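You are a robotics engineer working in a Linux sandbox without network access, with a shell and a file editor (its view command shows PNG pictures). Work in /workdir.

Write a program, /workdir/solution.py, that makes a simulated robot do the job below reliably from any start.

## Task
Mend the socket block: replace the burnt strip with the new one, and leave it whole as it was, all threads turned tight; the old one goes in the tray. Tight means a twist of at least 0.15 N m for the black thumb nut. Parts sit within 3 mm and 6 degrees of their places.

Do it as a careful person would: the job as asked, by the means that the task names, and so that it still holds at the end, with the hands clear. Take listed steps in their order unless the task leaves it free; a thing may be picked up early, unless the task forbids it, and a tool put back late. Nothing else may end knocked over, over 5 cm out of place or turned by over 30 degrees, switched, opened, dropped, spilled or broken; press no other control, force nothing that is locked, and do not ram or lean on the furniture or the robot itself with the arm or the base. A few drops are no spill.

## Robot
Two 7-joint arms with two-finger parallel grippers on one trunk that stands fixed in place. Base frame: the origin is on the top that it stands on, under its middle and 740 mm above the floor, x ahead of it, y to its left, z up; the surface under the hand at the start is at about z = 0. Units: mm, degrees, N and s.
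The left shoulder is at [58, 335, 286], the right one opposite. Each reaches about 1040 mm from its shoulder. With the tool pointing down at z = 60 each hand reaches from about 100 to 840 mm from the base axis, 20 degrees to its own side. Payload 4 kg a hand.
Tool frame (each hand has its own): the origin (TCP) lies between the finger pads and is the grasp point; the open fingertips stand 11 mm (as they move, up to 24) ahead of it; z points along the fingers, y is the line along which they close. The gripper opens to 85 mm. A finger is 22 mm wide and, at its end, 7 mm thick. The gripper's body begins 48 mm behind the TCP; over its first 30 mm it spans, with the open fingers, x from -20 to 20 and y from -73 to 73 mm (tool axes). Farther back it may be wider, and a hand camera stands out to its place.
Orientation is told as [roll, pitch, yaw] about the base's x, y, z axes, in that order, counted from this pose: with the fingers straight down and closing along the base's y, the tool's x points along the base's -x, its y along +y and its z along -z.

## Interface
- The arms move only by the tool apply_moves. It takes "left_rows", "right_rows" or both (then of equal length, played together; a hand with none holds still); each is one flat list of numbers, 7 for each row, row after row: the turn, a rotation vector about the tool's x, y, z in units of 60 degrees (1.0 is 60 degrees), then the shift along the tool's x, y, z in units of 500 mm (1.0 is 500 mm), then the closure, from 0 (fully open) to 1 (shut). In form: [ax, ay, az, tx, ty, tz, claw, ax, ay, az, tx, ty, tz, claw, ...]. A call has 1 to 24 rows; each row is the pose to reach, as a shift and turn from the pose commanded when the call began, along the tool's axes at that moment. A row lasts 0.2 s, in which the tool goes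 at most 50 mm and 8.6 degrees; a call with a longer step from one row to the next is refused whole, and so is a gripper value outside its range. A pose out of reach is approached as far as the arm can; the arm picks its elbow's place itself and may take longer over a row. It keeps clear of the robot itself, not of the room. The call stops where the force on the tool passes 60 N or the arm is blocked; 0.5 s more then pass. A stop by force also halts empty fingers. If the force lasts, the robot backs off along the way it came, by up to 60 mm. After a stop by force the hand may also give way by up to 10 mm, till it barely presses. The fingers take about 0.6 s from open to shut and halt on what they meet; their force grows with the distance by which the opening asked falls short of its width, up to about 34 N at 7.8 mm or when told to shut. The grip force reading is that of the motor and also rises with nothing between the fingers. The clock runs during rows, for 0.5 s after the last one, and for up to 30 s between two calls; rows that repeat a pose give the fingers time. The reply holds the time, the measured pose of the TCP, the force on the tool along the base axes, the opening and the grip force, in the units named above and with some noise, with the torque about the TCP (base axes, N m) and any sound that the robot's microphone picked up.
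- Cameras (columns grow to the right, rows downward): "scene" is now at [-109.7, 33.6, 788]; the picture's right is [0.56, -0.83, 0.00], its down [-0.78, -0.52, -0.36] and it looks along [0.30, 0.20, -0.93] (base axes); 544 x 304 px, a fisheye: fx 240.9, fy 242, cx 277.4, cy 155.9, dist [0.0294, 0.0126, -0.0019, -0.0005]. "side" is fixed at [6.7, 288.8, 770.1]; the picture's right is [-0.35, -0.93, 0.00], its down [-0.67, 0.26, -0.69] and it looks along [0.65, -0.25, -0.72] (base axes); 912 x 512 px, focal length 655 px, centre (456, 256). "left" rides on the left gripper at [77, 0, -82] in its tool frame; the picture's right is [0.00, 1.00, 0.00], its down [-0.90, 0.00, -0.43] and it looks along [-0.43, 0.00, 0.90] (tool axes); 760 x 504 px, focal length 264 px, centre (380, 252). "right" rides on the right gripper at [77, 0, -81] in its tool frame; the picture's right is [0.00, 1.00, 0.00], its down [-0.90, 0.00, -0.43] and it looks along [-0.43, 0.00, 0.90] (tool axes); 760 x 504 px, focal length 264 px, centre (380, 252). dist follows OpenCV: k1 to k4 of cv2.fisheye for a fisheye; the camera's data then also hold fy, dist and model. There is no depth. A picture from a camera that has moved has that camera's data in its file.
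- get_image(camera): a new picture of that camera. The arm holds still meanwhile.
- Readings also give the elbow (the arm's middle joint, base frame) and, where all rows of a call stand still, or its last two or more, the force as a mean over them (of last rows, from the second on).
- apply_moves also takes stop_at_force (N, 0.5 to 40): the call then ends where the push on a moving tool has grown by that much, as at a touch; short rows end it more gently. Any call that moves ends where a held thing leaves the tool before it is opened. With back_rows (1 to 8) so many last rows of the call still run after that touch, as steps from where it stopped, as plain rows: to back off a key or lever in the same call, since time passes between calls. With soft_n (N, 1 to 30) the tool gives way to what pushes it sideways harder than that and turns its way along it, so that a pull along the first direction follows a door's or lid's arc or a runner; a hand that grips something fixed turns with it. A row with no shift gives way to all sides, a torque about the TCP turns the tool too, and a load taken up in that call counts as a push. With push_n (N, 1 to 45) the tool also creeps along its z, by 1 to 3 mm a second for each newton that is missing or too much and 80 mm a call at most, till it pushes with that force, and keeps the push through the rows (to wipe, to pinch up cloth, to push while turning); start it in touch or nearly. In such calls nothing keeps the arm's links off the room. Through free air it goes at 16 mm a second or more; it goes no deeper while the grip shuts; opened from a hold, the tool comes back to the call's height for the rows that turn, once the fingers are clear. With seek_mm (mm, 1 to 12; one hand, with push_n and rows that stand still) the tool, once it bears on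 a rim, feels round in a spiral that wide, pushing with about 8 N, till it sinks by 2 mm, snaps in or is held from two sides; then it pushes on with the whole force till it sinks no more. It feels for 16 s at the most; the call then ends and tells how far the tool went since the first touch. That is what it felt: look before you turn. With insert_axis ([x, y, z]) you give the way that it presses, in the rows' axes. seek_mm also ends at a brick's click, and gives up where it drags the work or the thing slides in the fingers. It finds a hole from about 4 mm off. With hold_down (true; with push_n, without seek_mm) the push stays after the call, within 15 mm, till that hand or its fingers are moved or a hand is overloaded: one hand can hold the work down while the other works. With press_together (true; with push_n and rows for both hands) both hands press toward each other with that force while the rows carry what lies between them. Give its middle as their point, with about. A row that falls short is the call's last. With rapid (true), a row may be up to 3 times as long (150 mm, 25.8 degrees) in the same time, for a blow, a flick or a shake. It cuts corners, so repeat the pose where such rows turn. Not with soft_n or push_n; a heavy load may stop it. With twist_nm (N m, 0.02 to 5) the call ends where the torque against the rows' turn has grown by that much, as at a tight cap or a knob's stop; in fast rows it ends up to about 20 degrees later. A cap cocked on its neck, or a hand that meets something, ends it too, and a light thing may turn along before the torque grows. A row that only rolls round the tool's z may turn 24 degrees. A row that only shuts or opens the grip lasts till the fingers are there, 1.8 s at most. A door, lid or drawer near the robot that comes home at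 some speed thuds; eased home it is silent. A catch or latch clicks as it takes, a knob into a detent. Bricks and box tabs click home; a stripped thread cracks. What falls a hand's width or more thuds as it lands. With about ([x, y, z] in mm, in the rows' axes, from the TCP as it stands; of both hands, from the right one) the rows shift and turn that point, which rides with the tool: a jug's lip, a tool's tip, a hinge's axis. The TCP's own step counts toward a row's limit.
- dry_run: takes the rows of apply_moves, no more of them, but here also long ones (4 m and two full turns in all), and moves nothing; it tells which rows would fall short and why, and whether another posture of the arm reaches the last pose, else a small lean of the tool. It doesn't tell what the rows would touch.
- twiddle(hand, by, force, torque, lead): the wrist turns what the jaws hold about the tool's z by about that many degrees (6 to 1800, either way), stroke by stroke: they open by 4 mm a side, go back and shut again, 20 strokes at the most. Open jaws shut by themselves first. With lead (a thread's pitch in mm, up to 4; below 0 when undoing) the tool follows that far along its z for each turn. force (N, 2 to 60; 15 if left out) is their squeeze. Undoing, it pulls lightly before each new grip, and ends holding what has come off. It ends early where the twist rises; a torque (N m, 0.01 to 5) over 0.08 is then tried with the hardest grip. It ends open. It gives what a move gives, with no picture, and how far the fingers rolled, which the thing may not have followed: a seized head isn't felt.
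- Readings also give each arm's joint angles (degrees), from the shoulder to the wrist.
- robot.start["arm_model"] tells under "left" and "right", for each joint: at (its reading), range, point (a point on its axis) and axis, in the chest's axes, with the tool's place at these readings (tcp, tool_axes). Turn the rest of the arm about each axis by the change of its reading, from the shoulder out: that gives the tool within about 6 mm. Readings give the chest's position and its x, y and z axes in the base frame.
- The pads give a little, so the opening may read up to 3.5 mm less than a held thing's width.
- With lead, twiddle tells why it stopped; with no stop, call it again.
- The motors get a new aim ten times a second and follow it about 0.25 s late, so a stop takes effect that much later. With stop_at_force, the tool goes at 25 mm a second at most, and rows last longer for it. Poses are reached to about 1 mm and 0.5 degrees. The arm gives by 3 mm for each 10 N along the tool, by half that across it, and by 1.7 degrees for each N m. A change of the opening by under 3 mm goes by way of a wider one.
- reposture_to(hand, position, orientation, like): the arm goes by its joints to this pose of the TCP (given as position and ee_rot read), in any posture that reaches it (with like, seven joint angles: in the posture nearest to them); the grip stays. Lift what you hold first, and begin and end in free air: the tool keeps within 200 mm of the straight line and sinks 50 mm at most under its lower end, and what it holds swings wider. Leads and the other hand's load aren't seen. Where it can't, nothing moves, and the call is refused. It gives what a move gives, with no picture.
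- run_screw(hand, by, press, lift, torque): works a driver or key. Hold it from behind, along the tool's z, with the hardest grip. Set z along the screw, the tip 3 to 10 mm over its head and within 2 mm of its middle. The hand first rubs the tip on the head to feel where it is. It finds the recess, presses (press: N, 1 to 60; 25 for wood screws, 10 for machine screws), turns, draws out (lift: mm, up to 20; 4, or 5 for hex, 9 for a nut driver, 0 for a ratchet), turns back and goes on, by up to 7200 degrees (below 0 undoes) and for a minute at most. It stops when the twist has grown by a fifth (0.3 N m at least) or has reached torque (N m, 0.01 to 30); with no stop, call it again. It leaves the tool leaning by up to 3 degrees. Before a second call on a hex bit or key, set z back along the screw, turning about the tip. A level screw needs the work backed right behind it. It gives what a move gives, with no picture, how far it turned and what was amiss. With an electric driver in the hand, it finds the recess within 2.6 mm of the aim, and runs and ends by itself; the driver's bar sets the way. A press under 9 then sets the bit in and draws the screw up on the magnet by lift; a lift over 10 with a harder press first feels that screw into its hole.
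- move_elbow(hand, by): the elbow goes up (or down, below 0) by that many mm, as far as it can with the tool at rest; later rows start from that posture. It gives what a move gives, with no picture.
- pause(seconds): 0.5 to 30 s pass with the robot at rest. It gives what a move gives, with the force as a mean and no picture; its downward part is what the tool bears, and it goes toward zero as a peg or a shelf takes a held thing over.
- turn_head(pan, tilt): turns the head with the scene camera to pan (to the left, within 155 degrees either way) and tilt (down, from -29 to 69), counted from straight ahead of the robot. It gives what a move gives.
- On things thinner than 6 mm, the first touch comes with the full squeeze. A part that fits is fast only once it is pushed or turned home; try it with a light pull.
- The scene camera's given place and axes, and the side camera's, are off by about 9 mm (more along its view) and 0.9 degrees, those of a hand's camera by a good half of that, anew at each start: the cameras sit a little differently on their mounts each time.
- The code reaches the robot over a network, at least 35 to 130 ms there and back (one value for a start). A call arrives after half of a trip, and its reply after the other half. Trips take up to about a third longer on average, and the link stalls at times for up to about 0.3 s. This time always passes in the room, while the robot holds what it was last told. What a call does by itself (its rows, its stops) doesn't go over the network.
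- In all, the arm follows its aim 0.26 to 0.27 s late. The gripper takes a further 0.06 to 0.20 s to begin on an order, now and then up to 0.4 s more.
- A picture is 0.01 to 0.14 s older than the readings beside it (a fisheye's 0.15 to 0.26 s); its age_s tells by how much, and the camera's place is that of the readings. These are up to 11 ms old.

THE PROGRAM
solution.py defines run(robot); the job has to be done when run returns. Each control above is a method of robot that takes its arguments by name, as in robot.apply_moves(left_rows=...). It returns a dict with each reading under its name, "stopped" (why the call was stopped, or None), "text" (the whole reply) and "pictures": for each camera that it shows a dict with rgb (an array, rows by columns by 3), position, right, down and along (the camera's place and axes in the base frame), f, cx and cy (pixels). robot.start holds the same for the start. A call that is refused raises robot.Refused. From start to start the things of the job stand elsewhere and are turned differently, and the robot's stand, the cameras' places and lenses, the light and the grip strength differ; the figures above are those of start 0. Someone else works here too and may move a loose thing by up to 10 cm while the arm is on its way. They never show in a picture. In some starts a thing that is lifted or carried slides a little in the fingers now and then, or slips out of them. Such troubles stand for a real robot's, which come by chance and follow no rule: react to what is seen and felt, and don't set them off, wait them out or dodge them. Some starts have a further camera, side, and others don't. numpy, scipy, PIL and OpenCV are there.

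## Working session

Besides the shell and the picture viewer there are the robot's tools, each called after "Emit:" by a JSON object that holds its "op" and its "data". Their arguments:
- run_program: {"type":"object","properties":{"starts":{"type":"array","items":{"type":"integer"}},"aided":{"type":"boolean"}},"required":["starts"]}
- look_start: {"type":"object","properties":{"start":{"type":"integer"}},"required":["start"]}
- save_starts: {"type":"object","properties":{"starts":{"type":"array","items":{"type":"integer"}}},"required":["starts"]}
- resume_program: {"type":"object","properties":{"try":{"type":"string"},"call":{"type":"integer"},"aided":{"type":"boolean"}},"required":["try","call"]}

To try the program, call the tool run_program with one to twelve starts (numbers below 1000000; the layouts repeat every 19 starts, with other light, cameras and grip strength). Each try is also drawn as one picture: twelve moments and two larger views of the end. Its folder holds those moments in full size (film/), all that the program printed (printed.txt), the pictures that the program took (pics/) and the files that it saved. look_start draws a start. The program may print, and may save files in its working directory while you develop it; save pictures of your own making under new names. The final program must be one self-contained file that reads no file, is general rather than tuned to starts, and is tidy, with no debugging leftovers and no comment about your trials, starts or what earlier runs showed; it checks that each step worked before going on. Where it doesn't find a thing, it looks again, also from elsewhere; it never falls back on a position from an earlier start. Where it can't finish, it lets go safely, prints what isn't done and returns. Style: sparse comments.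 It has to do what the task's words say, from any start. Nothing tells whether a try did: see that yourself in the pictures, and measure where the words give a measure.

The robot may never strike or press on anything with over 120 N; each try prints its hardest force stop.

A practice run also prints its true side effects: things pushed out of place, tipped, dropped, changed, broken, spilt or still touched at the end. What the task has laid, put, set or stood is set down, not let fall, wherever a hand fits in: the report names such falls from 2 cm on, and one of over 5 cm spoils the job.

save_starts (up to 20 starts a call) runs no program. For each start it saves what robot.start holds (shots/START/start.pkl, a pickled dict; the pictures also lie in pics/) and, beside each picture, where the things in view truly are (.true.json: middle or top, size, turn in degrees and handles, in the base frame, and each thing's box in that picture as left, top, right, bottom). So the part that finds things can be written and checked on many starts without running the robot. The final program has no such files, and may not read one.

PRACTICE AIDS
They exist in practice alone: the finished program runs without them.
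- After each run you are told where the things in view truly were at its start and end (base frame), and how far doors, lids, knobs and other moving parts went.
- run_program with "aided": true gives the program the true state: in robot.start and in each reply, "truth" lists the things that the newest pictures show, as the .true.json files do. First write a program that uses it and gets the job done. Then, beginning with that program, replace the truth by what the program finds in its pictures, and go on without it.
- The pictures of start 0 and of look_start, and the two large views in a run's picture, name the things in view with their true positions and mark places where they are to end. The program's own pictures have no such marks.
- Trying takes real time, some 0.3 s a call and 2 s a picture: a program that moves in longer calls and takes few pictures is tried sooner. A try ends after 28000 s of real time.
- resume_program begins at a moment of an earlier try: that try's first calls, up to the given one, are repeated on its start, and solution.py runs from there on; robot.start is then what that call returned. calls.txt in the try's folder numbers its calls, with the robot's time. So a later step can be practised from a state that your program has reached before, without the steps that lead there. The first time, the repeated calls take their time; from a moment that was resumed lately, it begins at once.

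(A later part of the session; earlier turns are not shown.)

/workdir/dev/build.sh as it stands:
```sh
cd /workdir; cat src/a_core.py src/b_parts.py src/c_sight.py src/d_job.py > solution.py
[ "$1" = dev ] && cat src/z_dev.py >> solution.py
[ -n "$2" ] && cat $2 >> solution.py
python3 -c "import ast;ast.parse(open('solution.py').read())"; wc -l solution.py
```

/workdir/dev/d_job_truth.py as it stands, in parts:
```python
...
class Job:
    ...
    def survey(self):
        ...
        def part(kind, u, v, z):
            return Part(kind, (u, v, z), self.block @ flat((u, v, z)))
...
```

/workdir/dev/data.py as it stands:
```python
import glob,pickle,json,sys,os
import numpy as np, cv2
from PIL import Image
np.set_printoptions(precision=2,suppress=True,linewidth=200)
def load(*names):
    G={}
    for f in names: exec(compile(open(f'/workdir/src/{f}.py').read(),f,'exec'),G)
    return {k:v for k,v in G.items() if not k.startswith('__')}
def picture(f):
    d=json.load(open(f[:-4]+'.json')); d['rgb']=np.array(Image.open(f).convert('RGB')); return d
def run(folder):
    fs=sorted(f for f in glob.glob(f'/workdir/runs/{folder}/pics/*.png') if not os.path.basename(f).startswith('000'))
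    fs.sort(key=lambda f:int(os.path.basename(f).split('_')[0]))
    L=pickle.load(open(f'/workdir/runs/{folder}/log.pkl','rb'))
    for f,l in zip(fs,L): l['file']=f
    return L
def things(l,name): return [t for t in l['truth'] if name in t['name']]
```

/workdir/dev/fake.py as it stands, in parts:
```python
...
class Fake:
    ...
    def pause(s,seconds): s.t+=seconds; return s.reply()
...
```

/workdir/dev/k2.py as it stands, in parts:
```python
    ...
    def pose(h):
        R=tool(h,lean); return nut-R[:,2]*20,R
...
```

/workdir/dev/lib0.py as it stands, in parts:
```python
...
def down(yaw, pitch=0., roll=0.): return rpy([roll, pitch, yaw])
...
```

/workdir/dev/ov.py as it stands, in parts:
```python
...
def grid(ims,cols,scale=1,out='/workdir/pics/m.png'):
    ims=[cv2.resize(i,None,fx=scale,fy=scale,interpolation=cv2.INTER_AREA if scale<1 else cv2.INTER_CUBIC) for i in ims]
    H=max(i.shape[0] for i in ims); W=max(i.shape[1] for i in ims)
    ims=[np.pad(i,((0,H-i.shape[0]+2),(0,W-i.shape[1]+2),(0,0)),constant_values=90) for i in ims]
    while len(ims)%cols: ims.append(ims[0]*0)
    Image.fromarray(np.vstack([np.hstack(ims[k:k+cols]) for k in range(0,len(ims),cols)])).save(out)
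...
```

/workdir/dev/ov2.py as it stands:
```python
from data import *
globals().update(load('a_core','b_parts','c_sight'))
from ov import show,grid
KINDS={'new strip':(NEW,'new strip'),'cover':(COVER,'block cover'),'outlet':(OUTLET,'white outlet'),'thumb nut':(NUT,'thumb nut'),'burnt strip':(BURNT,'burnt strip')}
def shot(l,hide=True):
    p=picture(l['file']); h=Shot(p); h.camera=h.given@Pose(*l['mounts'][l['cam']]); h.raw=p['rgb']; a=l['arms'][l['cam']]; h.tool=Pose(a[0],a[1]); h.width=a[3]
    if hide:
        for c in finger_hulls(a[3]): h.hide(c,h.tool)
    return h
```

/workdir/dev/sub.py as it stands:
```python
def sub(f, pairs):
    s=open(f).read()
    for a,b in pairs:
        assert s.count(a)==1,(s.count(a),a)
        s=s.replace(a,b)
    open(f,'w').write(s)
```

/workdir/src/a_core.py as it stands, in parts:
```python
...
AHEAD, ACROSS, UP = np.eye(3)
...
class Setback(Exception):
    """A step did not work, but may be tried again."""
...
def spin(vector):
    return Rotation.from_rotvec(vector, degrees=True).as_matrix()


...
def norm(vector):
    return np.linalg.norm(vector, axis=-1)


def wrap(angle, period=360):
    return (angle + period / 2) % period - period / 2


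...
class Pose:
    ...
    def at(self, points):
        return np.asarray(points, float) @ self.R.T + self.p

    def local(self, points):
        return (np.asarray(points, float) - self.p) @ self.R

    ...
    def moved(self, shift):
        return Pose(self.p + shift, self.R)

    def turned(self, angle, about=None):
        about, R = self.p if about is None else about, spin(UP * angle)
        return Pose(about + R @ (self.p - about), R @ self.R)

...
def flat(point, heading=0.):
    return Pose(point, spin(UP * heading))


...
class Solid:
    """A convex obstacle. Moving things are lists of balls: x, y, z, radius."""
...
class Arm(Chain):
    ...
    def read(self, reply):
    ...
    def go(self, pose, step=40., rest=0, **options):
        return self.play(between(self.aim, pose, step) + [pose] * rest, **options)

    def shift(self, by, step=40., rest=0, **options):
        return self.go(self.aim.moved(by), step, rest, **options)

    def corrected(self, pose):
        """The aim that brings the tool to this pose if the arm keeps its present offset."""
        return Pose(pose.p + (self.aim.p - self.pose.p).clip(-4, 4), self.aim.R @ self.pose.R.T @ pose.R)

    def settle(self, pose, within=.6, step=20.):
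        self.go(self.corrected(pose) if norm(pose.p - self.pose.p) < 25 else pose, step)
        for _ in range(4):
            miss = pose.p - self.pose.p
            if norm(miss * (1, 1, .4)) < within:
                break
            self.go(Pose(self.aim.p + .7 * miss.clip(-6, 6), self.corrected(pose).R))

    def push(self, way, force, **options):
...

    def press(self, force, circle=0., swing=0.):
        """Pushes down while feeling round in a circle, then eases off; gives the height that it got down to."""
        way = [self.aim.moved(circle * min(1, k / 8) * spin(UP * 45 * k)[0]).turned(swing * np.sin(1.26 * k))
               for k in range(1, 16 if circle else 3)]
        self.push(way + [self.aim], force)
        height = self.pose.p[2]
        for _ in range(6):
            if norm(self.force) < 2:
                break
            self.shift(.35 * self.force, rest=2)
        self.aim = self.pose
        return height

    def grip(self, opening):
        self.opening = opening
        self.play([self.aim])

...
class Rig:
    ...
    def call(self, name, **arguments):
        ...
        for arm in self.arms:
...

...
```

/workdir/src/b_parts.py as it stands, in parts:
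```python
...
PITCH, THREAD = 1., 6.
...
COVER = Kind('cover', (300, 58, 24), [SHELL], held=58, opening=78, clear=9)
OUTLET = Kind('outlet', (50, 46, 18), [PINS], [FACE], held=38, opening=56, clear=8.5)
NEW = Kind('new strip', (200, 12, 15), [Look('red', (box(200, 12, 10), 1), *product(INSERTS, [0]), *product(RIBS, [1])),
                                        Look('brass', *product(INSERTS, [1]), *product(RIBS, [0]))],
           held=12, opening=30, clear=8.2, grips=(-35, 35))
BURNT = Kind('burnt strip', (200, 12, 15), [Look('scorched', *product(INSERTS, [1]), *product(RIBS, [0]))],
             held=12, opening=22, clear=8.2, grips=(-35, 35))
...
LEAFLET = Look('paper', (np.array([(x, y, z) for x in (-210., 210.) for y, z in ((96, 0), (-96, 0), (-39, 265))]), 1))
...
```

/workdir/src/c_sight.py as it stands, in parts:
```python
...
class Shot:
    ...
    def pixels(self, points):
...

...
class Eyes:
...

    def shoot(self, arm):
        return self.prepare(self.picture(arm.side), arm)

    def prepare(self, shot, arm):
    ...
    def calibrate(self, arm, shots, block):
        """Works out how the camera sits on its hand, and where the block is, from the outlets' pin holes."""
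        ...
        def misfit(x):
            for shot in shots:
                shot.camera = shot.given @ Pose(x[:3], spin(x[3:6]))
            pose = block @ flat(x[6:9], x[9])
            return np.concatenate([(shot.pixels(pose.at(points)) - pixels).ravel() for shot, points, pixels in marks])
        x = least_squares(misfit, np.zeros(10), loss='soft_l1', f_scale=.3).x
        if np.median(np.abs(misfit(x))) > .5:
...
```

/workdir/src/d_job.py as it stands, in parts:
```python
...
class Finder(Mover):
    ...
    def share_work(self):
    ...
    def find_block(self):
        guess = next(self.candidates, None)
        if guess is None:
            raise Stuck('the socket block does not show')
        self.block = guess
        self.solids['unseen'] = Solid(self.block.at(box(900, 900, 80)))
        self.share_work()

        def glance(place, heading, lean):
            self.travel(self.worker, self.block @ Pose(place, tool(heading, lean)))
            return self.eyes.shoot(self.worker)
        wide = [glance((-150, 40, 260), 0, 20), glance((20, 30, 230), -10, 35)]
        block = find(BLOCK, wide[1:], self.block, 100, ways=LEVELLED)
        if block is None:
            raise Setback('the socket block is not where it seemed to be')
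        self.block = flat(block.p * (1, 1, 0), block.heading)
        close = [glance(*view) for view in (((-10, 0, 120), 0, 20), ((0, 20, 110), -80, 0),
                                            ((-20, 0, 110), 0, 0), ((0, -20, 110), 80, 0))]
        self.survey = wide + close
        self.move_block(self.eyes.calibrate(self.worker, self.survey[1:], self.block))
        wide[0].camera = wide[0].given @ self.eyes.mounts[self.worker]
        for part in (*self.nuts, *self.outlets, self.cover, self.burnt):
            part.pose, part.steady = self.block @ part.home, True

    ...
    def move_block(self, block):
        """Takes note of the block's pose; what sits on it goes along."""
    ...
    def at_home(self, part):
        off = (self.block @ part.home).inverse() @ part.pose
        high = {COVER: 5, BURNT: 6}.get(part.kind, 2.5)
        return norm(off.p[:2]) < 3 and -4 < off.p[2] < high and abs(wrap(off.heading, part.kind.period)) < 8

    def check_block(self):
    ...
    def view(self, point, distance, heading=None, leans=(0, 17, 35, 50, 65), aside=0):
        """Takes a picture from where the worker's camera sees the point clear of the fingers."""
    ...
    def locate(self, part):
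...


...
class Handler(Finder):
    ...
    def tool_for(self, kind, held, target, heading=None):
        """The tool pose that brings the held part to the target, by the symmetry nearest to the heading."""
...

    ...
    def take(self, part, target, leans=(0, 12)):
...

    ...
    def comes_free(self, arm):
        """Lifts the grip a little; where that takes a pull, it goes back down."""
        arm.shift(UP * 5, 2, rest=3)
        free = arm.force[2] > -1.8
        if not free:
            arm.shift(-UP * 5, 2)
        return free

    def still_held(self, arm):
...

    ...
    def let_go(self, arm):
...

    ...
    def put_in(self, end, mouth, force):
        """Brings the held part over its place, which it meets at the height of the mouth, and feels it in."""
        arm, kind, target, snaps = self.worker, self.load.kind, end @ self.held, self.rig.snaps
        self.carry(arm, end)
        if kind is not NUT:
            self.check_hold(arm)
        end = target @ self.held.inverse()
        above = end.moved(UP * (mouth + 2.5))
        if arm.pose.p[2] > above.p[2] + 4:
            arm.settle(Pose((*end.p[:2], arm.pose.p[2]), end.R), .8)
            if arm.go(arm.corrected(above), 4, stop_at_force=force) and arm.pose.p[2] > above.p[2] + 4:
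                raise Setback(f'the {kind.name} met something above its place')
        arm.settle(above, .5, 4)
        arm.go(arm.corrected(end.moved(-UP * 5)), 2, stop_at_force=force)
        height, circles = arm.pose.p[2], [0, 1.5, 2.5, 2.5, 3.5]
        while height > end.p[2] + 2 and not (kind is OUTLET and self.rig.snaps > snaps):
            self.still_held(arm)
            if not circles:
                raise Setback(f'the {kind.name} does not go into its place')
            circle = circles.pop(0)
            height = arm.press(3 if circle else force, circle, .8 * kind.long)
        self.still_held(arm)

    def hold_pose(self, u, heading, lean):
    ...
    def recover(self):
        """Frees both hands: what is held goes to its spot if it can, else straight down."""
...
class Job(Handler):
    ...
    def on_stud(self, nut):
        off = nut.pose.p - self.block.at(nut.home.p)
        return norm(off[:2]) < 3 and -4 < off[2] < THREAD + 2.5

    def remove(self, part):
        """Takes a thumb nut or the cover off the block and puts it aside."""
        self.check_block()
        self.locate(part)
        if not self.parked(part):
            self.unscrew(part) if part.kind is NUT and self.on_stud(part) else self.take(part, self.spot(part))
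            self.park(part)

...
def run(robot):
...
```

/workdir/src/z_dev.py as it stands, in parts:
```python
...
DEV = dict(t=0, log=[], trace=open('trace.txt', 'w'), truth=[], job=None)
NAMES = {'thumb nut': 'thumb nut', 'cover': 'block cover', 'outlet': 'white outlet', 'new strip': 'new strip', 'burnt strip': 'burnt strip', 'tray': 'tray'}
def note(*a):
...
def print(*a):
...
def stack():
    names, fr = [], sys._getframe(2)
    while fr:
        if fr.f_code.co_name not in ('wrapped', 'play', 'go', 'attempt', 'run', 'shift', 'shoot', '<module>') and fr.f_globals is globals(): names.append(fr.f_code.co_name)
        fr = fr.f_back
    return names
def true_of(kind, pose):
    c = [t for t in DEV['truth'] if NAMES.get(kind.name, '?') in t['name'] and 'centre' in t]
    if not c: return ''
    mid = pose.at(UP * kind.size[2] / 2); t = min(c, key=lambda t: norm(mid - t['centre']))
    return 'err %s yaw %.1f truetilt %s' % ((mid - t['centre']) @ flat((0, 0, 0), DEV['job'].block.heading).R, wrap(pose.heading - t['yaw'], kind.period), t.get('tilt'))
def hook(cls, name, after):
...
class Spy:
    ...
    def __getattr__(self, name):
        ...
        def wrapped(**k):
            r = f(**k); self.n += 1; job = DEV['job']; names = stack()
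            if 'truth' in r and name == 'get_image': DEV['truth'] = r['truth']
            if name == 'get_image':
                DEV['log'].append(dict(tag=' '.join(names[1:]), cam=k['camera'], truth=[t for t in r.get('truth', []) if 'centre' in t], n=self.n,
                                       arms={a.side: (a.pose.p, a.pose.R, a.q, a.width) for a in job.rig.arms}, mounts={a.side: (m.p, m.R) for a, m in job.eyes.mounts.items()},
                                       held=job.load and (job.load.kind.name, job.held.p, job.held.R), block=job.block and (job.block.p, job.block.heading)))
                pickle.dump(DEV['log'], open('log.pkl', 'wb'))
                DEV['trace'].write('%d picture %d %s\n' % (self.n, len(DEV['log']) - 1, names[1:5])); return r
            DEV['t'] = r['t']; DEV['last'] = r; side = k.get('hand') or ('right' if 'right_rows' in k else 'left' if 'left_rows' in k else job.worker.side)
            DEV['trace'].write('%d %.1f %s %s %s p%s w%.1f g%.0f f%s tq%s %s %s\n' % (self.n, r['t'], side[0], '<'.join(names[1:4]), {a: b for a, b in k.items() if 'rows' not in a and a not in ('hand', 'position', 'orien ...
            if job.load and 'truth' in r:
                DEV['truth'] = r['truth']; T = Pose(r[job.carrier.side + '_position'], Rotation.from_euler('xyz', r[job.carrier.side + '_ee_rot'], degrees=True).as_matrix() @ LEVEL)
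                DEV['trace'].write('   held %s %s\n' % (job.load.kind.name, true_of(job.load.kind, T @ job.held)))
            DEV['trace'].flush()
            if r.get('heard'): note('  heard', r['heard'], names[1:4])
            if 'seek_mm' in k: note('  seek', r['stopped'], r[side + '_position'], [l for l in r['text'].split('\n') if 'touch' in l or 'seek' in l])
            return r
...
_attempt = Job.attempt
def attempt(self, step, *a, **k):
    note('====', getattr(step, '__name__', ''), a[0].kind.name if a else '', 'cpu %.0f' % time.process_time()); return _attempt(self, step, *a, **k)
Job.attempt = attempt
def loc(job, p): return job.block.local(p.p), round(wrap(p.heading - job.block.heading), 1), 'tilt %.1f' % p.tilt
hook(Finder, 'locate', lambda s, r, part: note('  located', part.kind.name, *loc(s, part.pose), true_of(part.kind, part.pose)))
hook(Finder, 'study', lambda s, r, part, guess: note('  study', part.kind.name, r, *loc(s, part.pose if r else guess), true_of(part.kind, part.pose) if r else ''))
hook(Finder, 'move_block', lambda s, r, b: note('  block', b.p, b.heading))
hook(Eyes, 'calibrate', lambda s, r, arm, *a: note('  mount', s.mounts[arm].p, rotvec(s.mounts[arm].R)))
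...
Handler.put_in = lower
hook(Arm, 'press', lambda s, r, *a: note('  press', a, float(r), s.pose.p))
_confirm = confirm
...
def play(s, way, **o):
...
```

```bash
cd /workdir; python3 - <<'E'
import sys; sys.path.insert(0,'dev')
from sub import sub
s=open('src/a_core.py').read()
a=s.index("    def press("); b=s.index("    def grip(")
s=s[:a]+'''    def press(self, force, circle=0., **options):
        """Pushes down, feeling round in a circle if one is given, and eases off; gives the height that it reached."""
        way = [self.aim.moved(circle * min(1, k / 8) * spin(UP * 45 * k)[0]).turned(.8 * np.sin(1.26 * k))
               for k in range(1, 16)] if circle else [self.aim] * 2
        self.push(way + [self.aim], force, **options)
        height = self.pose.p[2]
        for _ in range(6):
            if norm(self.force) < 3:
                break
            self.shift(.35 * self.force, rest=2)
        self.aim = self.pose
        return height

'''+s[b:]
open('src/a_core.py','w').write(s)
sub('src/a_core.py',[("(self.aim.p - self.pose.p).clip(-4, 4)","(self.aim.p - self.pose.p).clip(-6, 6)")])
sub('src/c_sight.py',[("""    def shoot(self, arm):
""","""    def shoot(self, arm):
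        self.rig.call('pause', seconds=.5)
"""),
("""            return np.concatenate([(shot.pixels(pose.at(points)) - pixels).ravel() for shot, points, pixels in marks])
""","""            misses = [(shot.pixels(pose.at(points)) - pixels).ravel() for shot, points, pixels in marks]
            return np.concatenate([*misses, [.5 * x[8]]])
""")])
sub('src/d_job.py',[
("""        self.move_block(self.eyes.calibrate(self.worker, self.survey[1:], self.block))
        wide[0].camera = wide[0].given @ self.eyes.mounts[self.worker]
""","""        self.move_block(self.eyes.calibrate(self.worker, self.survey, self.block))
"""),
("""        height, circles = arm.pose.p[2], [0, 1.5, 2.5, 2.5, 3.5]
        while height > end.p[2] + 2 and not (kind is OUTLET and self.rig.snaps > snaps):
            self.still_held(arm)
            if not circles:
                raise Setback(f'the {kind.name} does not go into its place')
            circle = circles.pop(0)
            height = arm.press(3 if circle else force, circle, .8 * kind.long)
        self.still_held(arm)
""","""        feels = [dict(force=3, circle=circle) for circle in (1.5, 2.5, 2.5, 3.5)] if kind.long else \\
            [dict(force=force), dict(force=10, seek_mm=3), dict(force=10, seek_mm=5)]
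        height, slack = arm.pose.p[2], 1.
        while height > end.p[2] + slack and not (kind is OUTLET and self.rig.snaps > snaps):
            self.still_held(arm)
            if not feels:
                raise Setback(f'the {kind.name} does not go into its place')
            height, slack = arm.press(**feels.pop(0)), 2.
        self.still_held(arm)
"""),
('''        """Lifts the grip a little; where that takes a pull, it goes back down."""
        arm.shift(UP * 5, 2, rest=3)
        free = arm.force[2] > -1.8
        if not free:
            arm.shift(-UP * 5, 2)
        return free
''','''        """Lifts the grip a little, or more while the block is held down; if that stays a pull, it goes back."""
        start = arm.aim
        for _ in range(1 if self.holding is None else 3):
            arm.shift(UP * 5, 2, rest=3)
            if arm.force[2] > -1.8:
                return True
        arm.go(start, 2)
        return False
'''),
("        return norm(off[:2]) < 3 and -4 < off[2] < THREAD + 2.5","        return norm(off[:2]) < 8 and -5 < off[2] < THREAD + 3"),
("""        high = {COVER: 5, BURNT: 6}.get(part.kind, 2.5)
        return norm(off.p[:2]) < 3 and -4 < off.p[2] < high and abs(wrap(off.heading, part.kind.period)) < 8
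""","""        top = off.p[2] + abs(off.R[2, 0]) * part.kind.size[0] / 2
        high = {COVER: 7, BURNT: 8, NEW: 3.5}.get(part.kind, 2.5)
        return norm(off.p[:2]) < 3 and -4 < top < high and abs(wrap(off.heading, part.kind.period)) < 8
"""),
("""                self.check_block()
            self.locate(part)
        return self.at_home(part)
""","""                self.check_block()
            part.steady = False
            self.locate(part)
        return self.at_home(part)
"""),
])
sub('src/z_dev.py',[("lambda s, r, *a: note('  press', a,","lambda s, r, *a, **k: note('  press', a, k,"),("'shift', 'shoot', '<module>')","'shift', 'shoot', '<module>', 'ask', 'picture', 'push')"),("names[1:4]), {a: b","names[1:4]), {a: b"),
("            DEV['t'] = r['t']; DEV['last'] = r;","            if name == 'pause': DEV['t'] = r['t']; return r\n            DEV['t'] = r['t']; DEV['last'] = r;"),
("'tag=' '.join(names[1:])".replace("'tag","tag"),"tag=' '.join(names)"),("len(DEV['log']) - 1, names[1:5])","len(DEV['log']) - 1, names[:4])")])
E
cd dev; python3 - <<'E'
from data import *
L=run('019_start36'); l=L[-1]; print(l['tag'],l['file']); print(things(l,'outlet'))
L=run('016_start73'); print(things(L[78],'cover'))
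E
tail -5 ../runs/019_start36/calls.txt; grep -n "====" ../runs/019_start29/trace.txt | cut -c1-60 | paste -sd' '
```

```text
picture view look_at locate fit /workdir/runs/019_start36/pics/404_left.png
[{'name': 'white outlet', 'centre': [499.0, 528.0, 43.0], 'size': [50.0, 46.0, 18.0], 'yaw': -135.0, 'tilt': 0, 'foot_top_z': [34.0, 52.0]}, {'name': 'white outlet', 'centre': [410.0, 521.0, 19.0], 'size': [50.0, 46.0, 18.0], 'yaw': -139.0, 'tilt': 0, 'foot_top_z': [10.0, 28.0]}, {'name': 'white outlet', 'centre': [310.0, 522.0, 9.0], 'size': [50.0, 46.0, 18.0], 'yaw': -135.0, 'tilt': 0, 'foot_top_z': [0.0, 18.0]}]
[{'name': 'orange block cover', 'centre': [656.0, 73.0, 45.0], 'size': [300.0, 58.0, 24.0], 'yaw': -180.0, 'tilt': 22, 'foot_top_z': [23.0, 67.0]}]
359 553.9 s apply_moves
360 554.0 s get_image
361 554.8 s apply_moves
362 555.6 s apply_moves
363 559.1 s apply_moves
1:## 0 ==== find_block  cpu 1 54:## 22 ==== wrapped  cpu 6 81:## 44 ==== wrapped  cpu 15 137:## 80 ==== remove thumb nut cpu 20 334:## 292 ==== remove thumb nut cpu 21 461:## 418 ==== remove cover cpu 21 507:## 444 ==== remove_outlet outlet cpu 22 564:## 480 ==== remove_outlet outlet cpu 23 599:## 498 ==== remove_outlet outlet cpu 23 657:## 532 ==== discard_strip  cpu 23 726:## 567 ==== fit new strip cpu 24 791:## 598 ==== fit outlet cpu 26 856:## 624 ==== fit outlet cpu 27 934:## 654 ==== fit outlet cpu 28 1013:## 685 ==== fit cover cpu 29 1096:## 721 ==== press_outlets  cpu 30 1097:## 721 ==== fit_nut thumb nut cpu 30 1278:## 879 ==== fit_nut thumb nut cpu 31 1523:## 1099 ==== press_outlets  cpu 33 1524:## 1099 ==== <lambda>  cpu 33
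```

View /workdir/runs/019_start36/film.png

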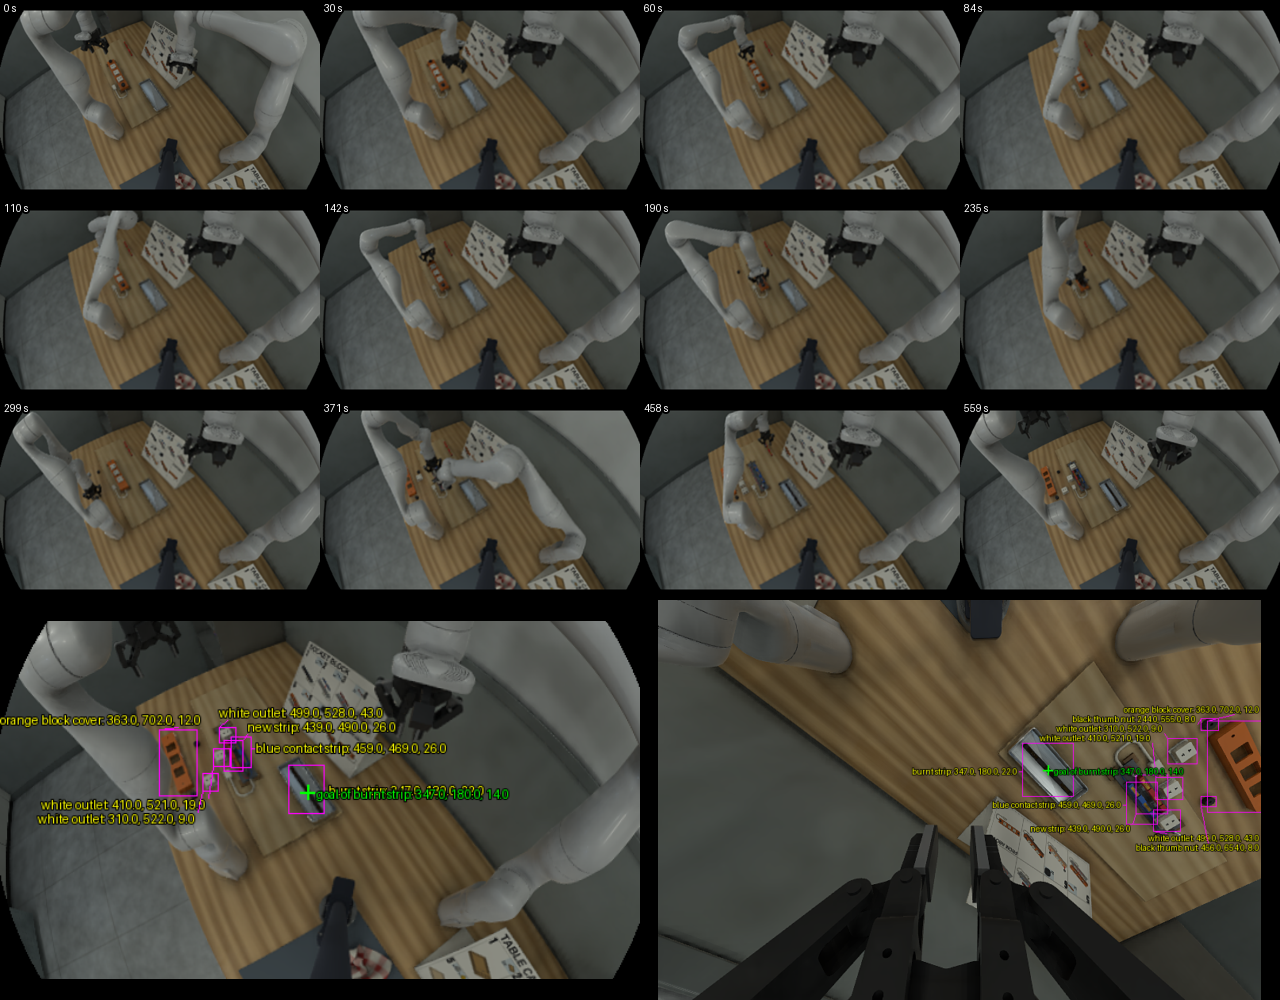

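```bash
cd /workdir; python3 - <<'E'
from PIL import Image
im=Image.open('runs/019_start36/pics/404_left.png').convert('RGB').crop((180,40,620,400)).resize((880,720),Image.LANCZOS); im.save('pics/m.png')
E
cat dev/ov.py; cat src/c_truth.py | head -50
```

```text
from data import *
globals().update(load('a_core','b_parts','c_sight'))
MOUNT={'013_start19':Pose([0.53,4.1,.57],spin([.22,0,-.31])),'013_start30':Pose([.43,2.78,7.46],spin([-.42,.02,-.29]))}
def shot(s,l,hide=True):
    p=picture(l['file']); h=Shot(p); h.camera=h.given@MOUNT[s]; h.raw=p['rgb']; a=l['arms'][l['cam']]; h.tool=Pose(a[0],a[1]); h.width=a[3]
    if hide:
        for c in finger_hulls(a[3]): h.hide(c,h.tool)
    return h
def show(h,looks=(),colour=None,gain=1.6):
    im=np.clip(h.raw*gain,0,255).astype('uint8') if colour is None else np.dstack([h.colour(colour)*255]*3).astype('uint8')
    cs,_=cv2.findContours(np.uint8(~h.seen),cv2.RETR_LIST,cv2.CHAIN_APPROX_NONE); cv2.drawContours(im,cs,-1,(0,255,255))
    for look,pose in looks:
        px=h.around(pose.at(look.corners),3); d=h.depth(look.pieces,pose,px); e=px[np.abs(d)<.5]; im[e[:,1],e[:,0]]=(0,255,0)
    return im
def grid(ims,cols,scale=1,out='/workdir/pics/m.png'):
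    ims=[cv2.resize(i,None,fx=scale,fy=scale,interpolation=cv2.INTER_AREA if scale<1 else cv2.INTER_CUBIC) for i in ims]
    H=max(i.shape[0] for i in ims); W=max(i.shape[1] for i in ims)
    ims=[np.pad(i,((0,H-i.shape[0]+2),(0,W-i.shape[1]+2),(0,0)),constant_values=90) for i in ims]
    while len(ims)%cols: ims.append(ims[0]*0)
    Image.fromarray(np.vstack([np.hstack(ims[k:k+cols]) for k in range(0,len(ims),cols)])).save(out)
if __name__=='__main__':
    s='013_start19'; L=run(s); L2=run('013_start30')
    a,b,c,d=shot(s,L[33]),shot(s,L[52]),shot(s,L[40]),shot(s,L[61]); e=shot(s,L[65]); f=shot(s,L[1])
    grid([show(a),show(b),show(c),show(a,(),'red'),show(a,(),'orange'),show(a,(),'grey'),show(a,(),'black'),show(a,(),'burnt'),show(a,(),'pin'),show(d,(),'orange'),show(e,(),'black'),show(b,(),'pin'),show(f,(),'paper'),show(f,(),'wood'),show(c,(),'red')],3,.8)
import pickle, time
np.set_printoptions(precision=1, suppress=True, linewidth=220)
LOG = []
NAMES = {'thumb nut': 'thumb nut', 'cover': 'block cover', 'outlet': 'white outlet', 'new strip': 'new strip', 'burnt strip': 'burnt strip'}
def tpose(t, hint=None):
    h = t['size'][2]
    yaw = t['yaw'] if hint is None else hint + wrap(t['yaw'] - hint, 180)
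    return flat([t['centre'][0], t['centre'][1], (t['foot_top_z'][0] + t['foot_top_z'][1]) / 2 - h / 2], yaw)
class Eyes:
    def __init__(self, rig): self.rig = rig; self.seen = {}
    def shoot(self, arm, tag=''):
        r = self.rig.robot.get_image(camera=arm.side)
        things = [t for t in r['truth'] if 'centre' in t]
        LOG.append(dict(tag=tag, cam=arm.side, truth=things, arms={a.side: (a.pose.p, a.pose.R, a.q, a.width) for a in self.rig.arms}))
        pickle.dump(LOG, open('log.pkl', 'wb'))
        return things
    def named(self, shots, name): return [t for s in shots for t in s if name in t['name']]
    def rough_block(self):
        t = [t for t in self.rig.robot.start['truth'] if 'block cover' in t['name'] and 'centre' in t][0]
        p = tpose(t, bearing(t['centre'])); p.p[2] = 0; return p
    def calibrate(self, shots, block):
        p = tpose(self.named(shots, 'block cover')[0], block.heading); p.p[2] = 0; return p
    def base(self, shot, block):
        o = self.named([shot], 'blue')
        if not o: return block
        p = tpose(o[0], block.heading); p = p.moved(p.R[:, 1] * 14); p.p[2] = 0; return p
    def leaflet(self, shots, block):
        t = self.named(shots, 'block leaflet')[0]; p = tpose(t, block.heading); p.p[2] = 0; return p
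    def tray(self, shots, block):
        t = self.named(shots, 'tray')[0]; p = tpose(t, block.heading); p.p[2] = 10; return p
    def find(self, kind, shots, near, radius, block, others=()):
        c = [tpose(t, near.heading) for t in self.named(shots, NAMES[kind.name])]
        c = [p for p in c if norm((p.p - near.p)[:2]) < radius and all(norm(p.p - o.p) > 12 for o in others)]
        return min(c, key=lambda p: norm(p.p - near.p), default=None)
    def bare(self, shots, block):
        def free(points):
            l = block.local(points)
            return (l[..., 1] < 330) & (l[..., 1] > -240)
        return free
```

View /workdir/pics/m.png

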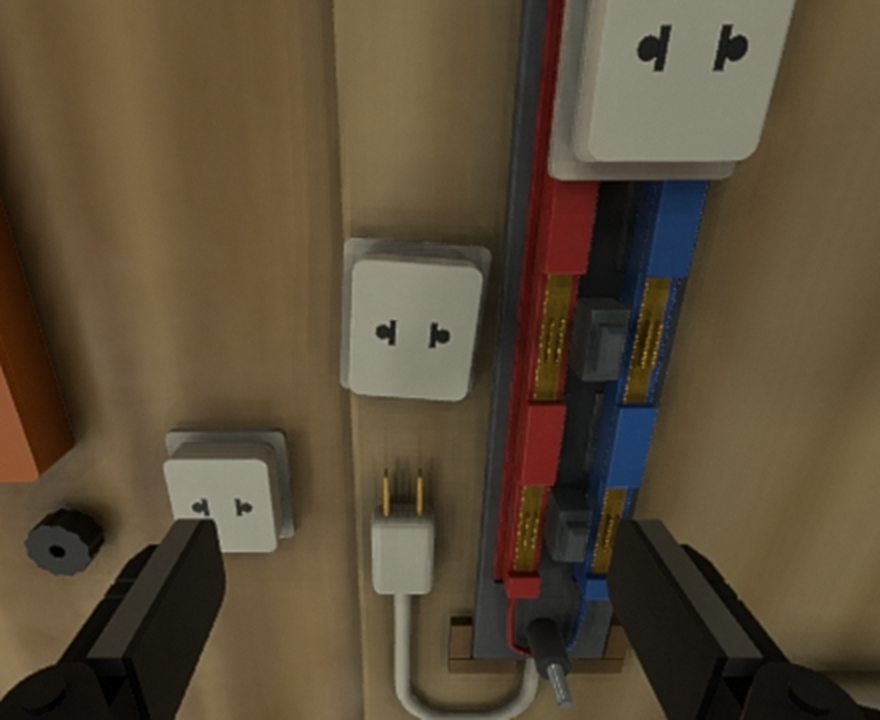

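```bash
cd /workdir; python3 - <<'E'
import sys; sys.path.insert(0,'dev')
from sub import sub
sub('src/z_dev.py',[("""def attempt(self, step, *a, **k):
""","""def attempt(self, step, *a, **k):
    P = lambda p: p and (p.p.tolist(), p.R.tolist())
    DEV.setdefault('states', []).append(dict(n=self.rig.robot.n, block=P(self.block), leaflet=P(self.eyes.leaflet), worker=self.worker.side, snaps=self.rig.snaps, holding=self.holding,
        mounts={a.side: P(m) for a, m in self.eyes.mounts.items()}, parts=[(P(p.pose), P(p.spot), p.steady) for p in self.parts],
        start={k: v for k, v in self.rig.robot.start.items() if k in ('arm_model', 'chest position', 'chest axes')}))
    pickle.dump(DEV['states'], open('states.pkl', 'wb'))
""")])
E
bash dev/build.sh dev; export OPENBLAS_NUM_THREADS=1; python3 dev/fake.py 2 | tail -3
```

```text
1756 solution.py
2 -----
The socket block is mended and the burnt strip is in the tray.
sim 812 s, swings 0, pics 72, calls 459, cpu 11
```

Emit:
{"op": "run_program", "data": {"starts": [28], "aided": true}}

```text
start 28: the program ran to its end; ended at 1197 s after 730 calls; force stops 0; side effects: none; picture: runs/020_start28/film.png
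truly, at the start (base frame, mm): new strip middle [922.0, 30.0, 18.0], turned 63.0 degrees; orange block cover middle [655.0, 70.0, 30.0], turned 180.0 degrees; white outlet middle [725.0, 70.0, 43.0], turned 180.0 degrees; white outlet middle [655.0, 70.0, 43.0], turned 180.0 degrees; white outlet middle [585.0, 70.0, 43.0], turned 180.0 degrees; black thumb nut middle [786.0, 70.0, 49.0], turned -180.0 degrees; black thumb nut middle [524.0, 70.0, 49.0], turned -180.0 degrees; tray top [372.0, -68.0, 14.0], turned 0.0 degrees; tray middle [372.0, -68.0, 21.0], turned -180.0 degrees; socket block leaflet middle [706.0, -291.0, 133.0], turned 176.0 degrees; grey socket block base middle [630.0, 92.0, 32.0], turned 180.0 degrees; plywood repair board middle [655.0, 10.0, 8.0], turned -180.0 degrees
truly, at the end (base frame, mm): new strip middle [657.0, 83.0, 26.0], turned -1.0 degrees; orange block cover middle [657.0, 70.0, 30.0], turned 180.0 degrees; white outlet middle [727.0, 69.0, 43.0], turned 180.0 degrees; white outlet middle [657.0, 70.0, 43.0], turned 180.0 degrees; white outlet middle [587.0, 70.0, 43.0], turned 179.0 degrees; black thumb nut middle [788.0, 69.0, 49.0], turned -154.0 degrees; black thumb nut middle [526.0, 70.0, 49.0], turned -139.0 degrees; burnt strip middle [374.0, -68.0, 22.0], turned 180.0 degrees; tray top [373.0, -68.0, 14.0], turned 0.0 degrees
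1197 The socket block is mended and the burnt strip is in the tray.
```

```bash
cd /workdir; grep "^##" runs/020_start28/trace.txt | grep -E "mount|block \[|located|seat|press|twist|heard" | sed 's/truetilt/t/; s/thumb //' | cut -c4-110 | awk 'NR<5 || !/block/' | head -70; python3 -c "
import pickle;S=pickle.load(open('runs/020_start28/states.pkl','rb'));print([(i,s['n']) for i,s in enumerate(S)])"; tail -2 runs/020_start28/calls.txt
```

```text
35   mount [ 1.7 -5.2 -4.4] [ 0.1 -0.4  0.2]
35   block [655.6  70.4   0. ] -0.11
64   located new strip [267.3 -39.5  10. ] 63.50 tilt 0.0 err [ 0.8  0.4 -0.5] yaw 0.4 t 0
122   located new strip [ 41.  -90.6  10. ] 14.80 tilt 0.0 err [ 0.4  0.7 -0.5] yaw -0.3 t 0
129   located nut [131.1   0.   42. ] 0.90 tilt 0.0 err [0.7 0.2 0.5] yaw 0.8 t 0
345   located nut [-130.7   -0.5   42. ] -2.10 tilt 0.0 err [0.9 0.4 0.5] yaw -2.2 t 0
469   located cover [-0.1 -0.6 18. ] 0.20 tilt 0.0 err [0.5 0.1 0. ] yaw -0.2 t 0
500   located outlet [70.   0.2 34. ] -0.10 tilt 0.0 err [0.5 0.4 0. ] yaw -0.4 t 0
523   heard pop ['comes_free', 'carry', 'set_down']
541   heard pop ['comes_free', 'carry', 'set_down']
573   heard pop ['comes_free', 'carry', 'set_down']
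594   located tray [-281.2 -138.3   10. ] 0.10 tilt 0.0 err [0.7 0.3 0. ] yaw -0.2 t 0
600   located burnt strip [ 0.1 13.7 18. ] -0.10 tilt 0.0 err [ 0.2  1.1 -0.5] yaw -0.4 t 0
627   located burnt strip [-281.8 -139.2   15. ] -0.30 tilt 0.3 err [0.5 0.6 0.5] yaw -0.6 t 0
630   located tray [-282.7 -139.6   10. ] 0.10 tilt 0.0 err [0.5 0.2 0. ] yaw -0.2 t 0
636   located new strip [ 40.6 -90.9  10. ] 14.90 tilt 0.0 err [ 0.2  0.4 -0.5] yaw -0.4 t 0
658   seat [ 0.6 -1.   0.1]
666   located new strip [ 0.5 13.  18. ] -0.20 tilt 0.0 err [ 0.5  0.5 -0.5] yaw -0.4 t 0
672   located outlet [ 69.6 130.8   0. ] -0.30 tilt 0.0 err [0.6 0.1 0. ] yaw -0.4 t 0
694   heard snap ['put_in', 'lower', 'fit']
694   seat [ 0.1  0.4 -0.3]
701   located outlet [69.9  0.6 34. ] 0.10 tilt 0.0 err [ 0.6 -0.1  0. ] yaw -0.0 t 0
707   located outlet [  1. 131.   0.] -0.10 tilt 0.0 err [0.6 0.  0. ] yaw -0.1 t 0
726   heard snap ['put_in', 'lower', 'fit']
726   seat [-0.3 -0.4 -0.6]
734   located outlet [-0.3  0.1 34. ] -0.20 tilt 0.0 err [0.5 0.1 0. ] yaw -0.2 t 0
740   located outlet [-69.6 130.4   0. ] 0.10 tilt 0.0 err [ 0.3 -0.3  0. ] yaw 0.2 t 0
760   heard snap ['put_in', 'lower', 'fit']
760   seat [ 0.5 -0.5 -0.3]
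768   located outlet [-69.2  -0.1  34. ] -0.30 tilt 0.0 err [0.9 0.2 0. ] yaw -0.3 t 0
774   located cover [ -1.  220.9   0. ] -0.20 tilt 0.0 err [0.7 0.2 0. ] yaw -0.2 t 0
797   seat [ 0.2 -0.4  0.2]
805   located cover [-0.   0.3 18. ] 0.10 tilt 0.0 err [0.9 0.6 0. ] yaw 0.2 t 0
805 ==== press_outlets  cpu 34
810   located nut [-129.5  132.1    0. ] -133.90 tilt 0.0 err [ 0.9  0.  -0.5] yaw -6.9 t 0
830   seat [-0.5 -0.3 -0.4]
956   twist 0.38 heading -27 24.20
968   located nut [-131.2    0.5   42. ] 3.50 tilt 0.0 err [1.3 0.4 0.5] yaw -7.5 t 0
974   located nut [130.5 120.8   0. ] -59.80 tilt 0.0 err [ 1.3 -0.2 -0.5] yaw 4.7 t 0
993   seat [ 0.3 -0.2 -0. ]
1185   twist 0.38 heading -1 24.90
1193   located nut [132.4   0.   42. ] -4.90 tilt 0.0 err [0.3 0.  0.5] yaw -1.3 t 0
1193 ==== press_outlets  cpu 36
[(0, 0), (1, 22), (2, 37), (3, 69), (4, 165), (5, 225), (6, 249), (7, 277), (8, 291), (9, 321), (10, 356), (11, 389), (12, 425), (13, 457), (14, 490), (15, 523), (16, 523), (17, 613), (18, 729), (19, 729)]
729 1193.0 s get_image
730 1197.0 s apply_moves
```

```bash
cd /workdir; cat > dev/x_state.py <<'E'

class Resumed:
    def __init__(s, r):
        s.r = r; s.Refused = r.Refused
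        s.start = {**r.pause(seconds=.5), **STATE['start'], 'pictures': {c: r.get_image(camera=c)['pictures'][c] for c in ('left', 'right')}}
    def __getattr__(s, n): return getattr(s.r, n)
def restored(robot):
    P = lambda p: p and Pose(p[0], np.array(p[1]))
    job = Job(Resumed(robot)); job.block = B = P(STATE['block'])
    job.worker, job.helper = sorted(job.rig.arms, key=lambda a: a.side != STATE['worker']); job.share_work(); job.move_block(B)
    job.eyes.leaflet = L = P(STATE['leaflet']); job.solids['leaflet'] = Solid(L.at(LEAFLET.corners), 8)
    job.eyes.mounts = {a: P(STATE['mounts'][a.side]) for a in job.rig.arms}; job.rig.snaps = STATE['snaps']
    for part, (pose, spot, steady) in zip(job.parts, STATE['parts']): part.pose, part.spot, part.steady = P(pose), P(spot), steady
    def bare(points): l = B.local(points); return (l[..., 1] < 330) & (l[..., 1] > -240) & ~((np.abs(l[..., 0] + 135) < 80) & (np.abs(l[..., 1] - 35) < 48)) & ~((np.abs(l[..., 0]) < 162) & (np.abs(l[..., 1]) < 40))
    job.bare = bare
    return job
def truth_near(job, part):
    c = [t for t in DEV['truth'] if NAMES[part.kind.name] in t['name'] and 'centre' in t]
    return min(c, key=lambda t: norm(part.pose.p - t['centre']), default=None)
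def tell(job, t): return t and 'at %s yaw %.0f tilt %d' % (job.block.local(t['centre']).round(), wrap(t['yaw'] - job.block.heading), t['tilt'])
def drop(job, part, u, v, z, turn=0):
    """Takes the part and lets it fall from that place (bottom height z)."""
    arm = job.worker; target = job.block @ flat((u, v, z), turn)
    job.take(part, target); end = job.tool_for(part.kind, job.held, target)
    arm.go(arm.corrected(Pose((*arm.pose.p[:2], max(end.p[2], arm.pose.p[2] + 5)), arm.pose.R)), 8); arm.go(end, 25); arm.settle(end, 1.)
    arm.opening = part.kind.held + 8; arm.play([arm.aim] * 3)
E
cat > dev/mk.sh <<'E'
# mk.sh RUN STATE_INDEX script.py
cd /workdir; python3 -c "
import pickle;S=pickle.load(open('runs/$1/states.pkl','rb'))[$2];open('/tmp/x.py','w').write('STATE = '+repr(S)+'\n'+open('dev/x_state.py').read()+open('$3').read());print('call',S['n'])"; bash dev/build.sh dev /tmp/x.py
E
cat > dev/x_stat.py <<'E'
def trial(job, parts, u, v, z):
    for part in parts:
        if getattr(part, 'bad', False): continue
        try: drop(job, part, part.home.p[0] if u is None else u, v, z)
        except Setback as e: part.bad = True; print('cannot', e); job.recover(); continue
        job.let_go(job.worker); p = part.pose.p * (1, 1, 0) + UP * 20
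        job.view(p, 240, job.block.heading); t = truth_near(job, part)
        if t:
            p = np.array(t['centre'])
            for aside in (0, 60, -60): job.view(p, 240 if part.kind.long else 165, job.block.heading, aside=aside)
            t = truth_near(job, part)
        print(part.kind.name, 'from', v, z, tell(job, t), 'pic', len(DEV['log']) - 1)
        part.bad = not t or t['tilt'] > 8
        if t: part.pose = flat((*t['centre'][:2], t['centre'][2] - part.kind.size[2] / 2), t['yaw'])
        return
def run(robot):
    job = restored(robot)
    for v in (110, 95, 85, 75, 8, 18, 27, 36, 44, 50): trial(job, job.outlets, None, v, 45)
    for v in (110, 100, 85, 78, 60, 45, 36, 30, 22, 12): trial(job, job.nuts, None, v, 62)
    for v in (150, 110, 80, 60, 40, 20): trial(job, [job.cover], None, v, 62)
E
bash dev/mk.sh 020_start28 11 dev/x_stat.py
```

```text
call 389
1803 solution.py
```

Emit:
{"op": "resume_program", "data": {"try": "020_start28", "call": 389, "aided": true}}

```text
start 28: the program ran to its end; ended at 916 s after 254 calls; force stops 0; side effects: none; picture: runs/021_start28/film.png
truly, at the start (base frame, mm): new strip middle [922.0, 30.0, 18.0], turned 63.0 degrees; orange block cover middle [655.0, 70.0, 30.0], turned 180.0 degrees; white outlet middle [725.0, 70.0, 43.0], turned 180.0 degrees; white outlet middle [655.0, 70.0, 43.0], turned 180.0 degrees; white outlet middle [585.0, 70.0, 43.0], turned 180.0 degrees; black thumb nut middle [786.0, 70.0, 49.0], turned -180.0 degrees; black thumb nut middle [524.0, 70.0, 49.0], turned -180.0 degrees; tray top [372.0, -68.0, 14.0], turned 0.0 degrees; tray middle [372.0, -68.0, 21.0], turned -180.0 degrees; socket block leaflet middle [706.0, -291.0, 133.0],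 turned 176.0 degrees; grey socket block base middle [630.0, 92.0, 32.0], turned 180.0 degrees; plywood repair board middle [655.0, 10.0, 8.0], turned -180.0 degrees
truly, at the end (base frame, mm): blue contact strip middle [657.0, 54.0, 26.0], turned -180.0 degrees; new strip middle [657.0, 83.0, 26.0], turned 0.0 degrees; orange block cover middle [660.0, 296.0, 12.0], turned -177.0 degrees; white outlet middle [722.0, 169.0, 15.0], turned -169.0 degrees; white outlet middle [653.0, 168.0, 15.0], turned -175.0 degrees; white outlet middle [591.0, 193.0, 9.0], turned -166.0 degrees; black thumb nut middle [810.0, 208.0, 8.0], turned 19.0 degrees; black thumb nut middle [526.0, 149.0, 18.0], turned 104.0 degrees; burnt strip middle [374.0, -68.0, 22.0], turned 180.0 degrees; tray top [373.0, -68.0, 14.0], turned 0.0 degrees; grey socket block base middle [631.0, 90.0, 32.0], turned -180.0 degrees; plywood repair board middle [656.0, 10.0, 8.0], turned -180.0 degrees
704 outlet from 110 45 at [ 71. 110.   9.] yaw 177 tilt 0 pic 4
730 outlet from 95 45 at [64. 99. 15.] yaw -170 tilt 13 pic 9
759 outlet from 85 45 at [-4. 97. 15.] yaw -175 tilt 14 pic 14
784 outlet from 75 45 at [-68. 125.   9.] yaw -172 tilt 180 pic 19
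810 thumb nut from 110 62 at [137. 168.   8.] yaw -119 tilt 0 pic 24
835 thumb nut from 100 62 at [152. 138.   8.] yaw 19 tilt 180 pic 29
862 thumb nut from 85 62 at [-108.  130.    8.] yaw 90 tilt 0 pic 34
888 thumb nut from 78 62 at [-131.   78.   18.] yaw 104 tilt 0 pic 39
888 cannot the hand can not get at the thumb nut
916 cover from 150 62 at [  2. 226.  12.] yaw -177 tilt 180 pic 44
```

```bash
cd /workdir/dev; cat > d1.py <<'E'
from ov2 import *
def run2(folder):
    fs=sorted((f for f in glob.glob(f'/workdir/runs/{folder}/pics/*.png') if not os.path.basename(f).startswith('000')),key=lambda f:int(os.path.basename(f).split('_')[0]))
    L=pickle.load(open(f'/workdir/runs/{folder}/log.pkl','rb')); fs=fs[-len(L):]
    for f,l in zip(fs,L): l['file']=f
    return L
def crop(h,p,r=70,im=None):
    c=h.pixels(np.array(p,float)).astype(int); im=np.clip(h.raw*1.5,0,255).astype('uint8') if im is None else im
    im=np.pad(im,((r,r),(r,r),(0,0))); c=c.clip(0,(759,503)); return im[c[1]:c[1]+2*r,c[0]:c[0]+2*r]
if __name__=='__main__':
    L=run2('021_start28'); ims=[]
    for i,p in ((7,(720,169,15)),(9,(720,169,15)),(17,(588,195,9)),(19,(588,195,9)),(22,(793,238,8)),(24,(793,238,8)),(27,(808,208,8)),(29,(808,208,8))): ims.append(crop(shot(L[i]),p,60))
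    for i in (42,44): ims.append(cv2.resize(crop(shot(L[i]),(660,296,12),200),(120,120),interpolation=cv2.INTER_AREA))
    grid(ims,5,2.2)
E
python3 d1.py
```

```text
(no output)
```

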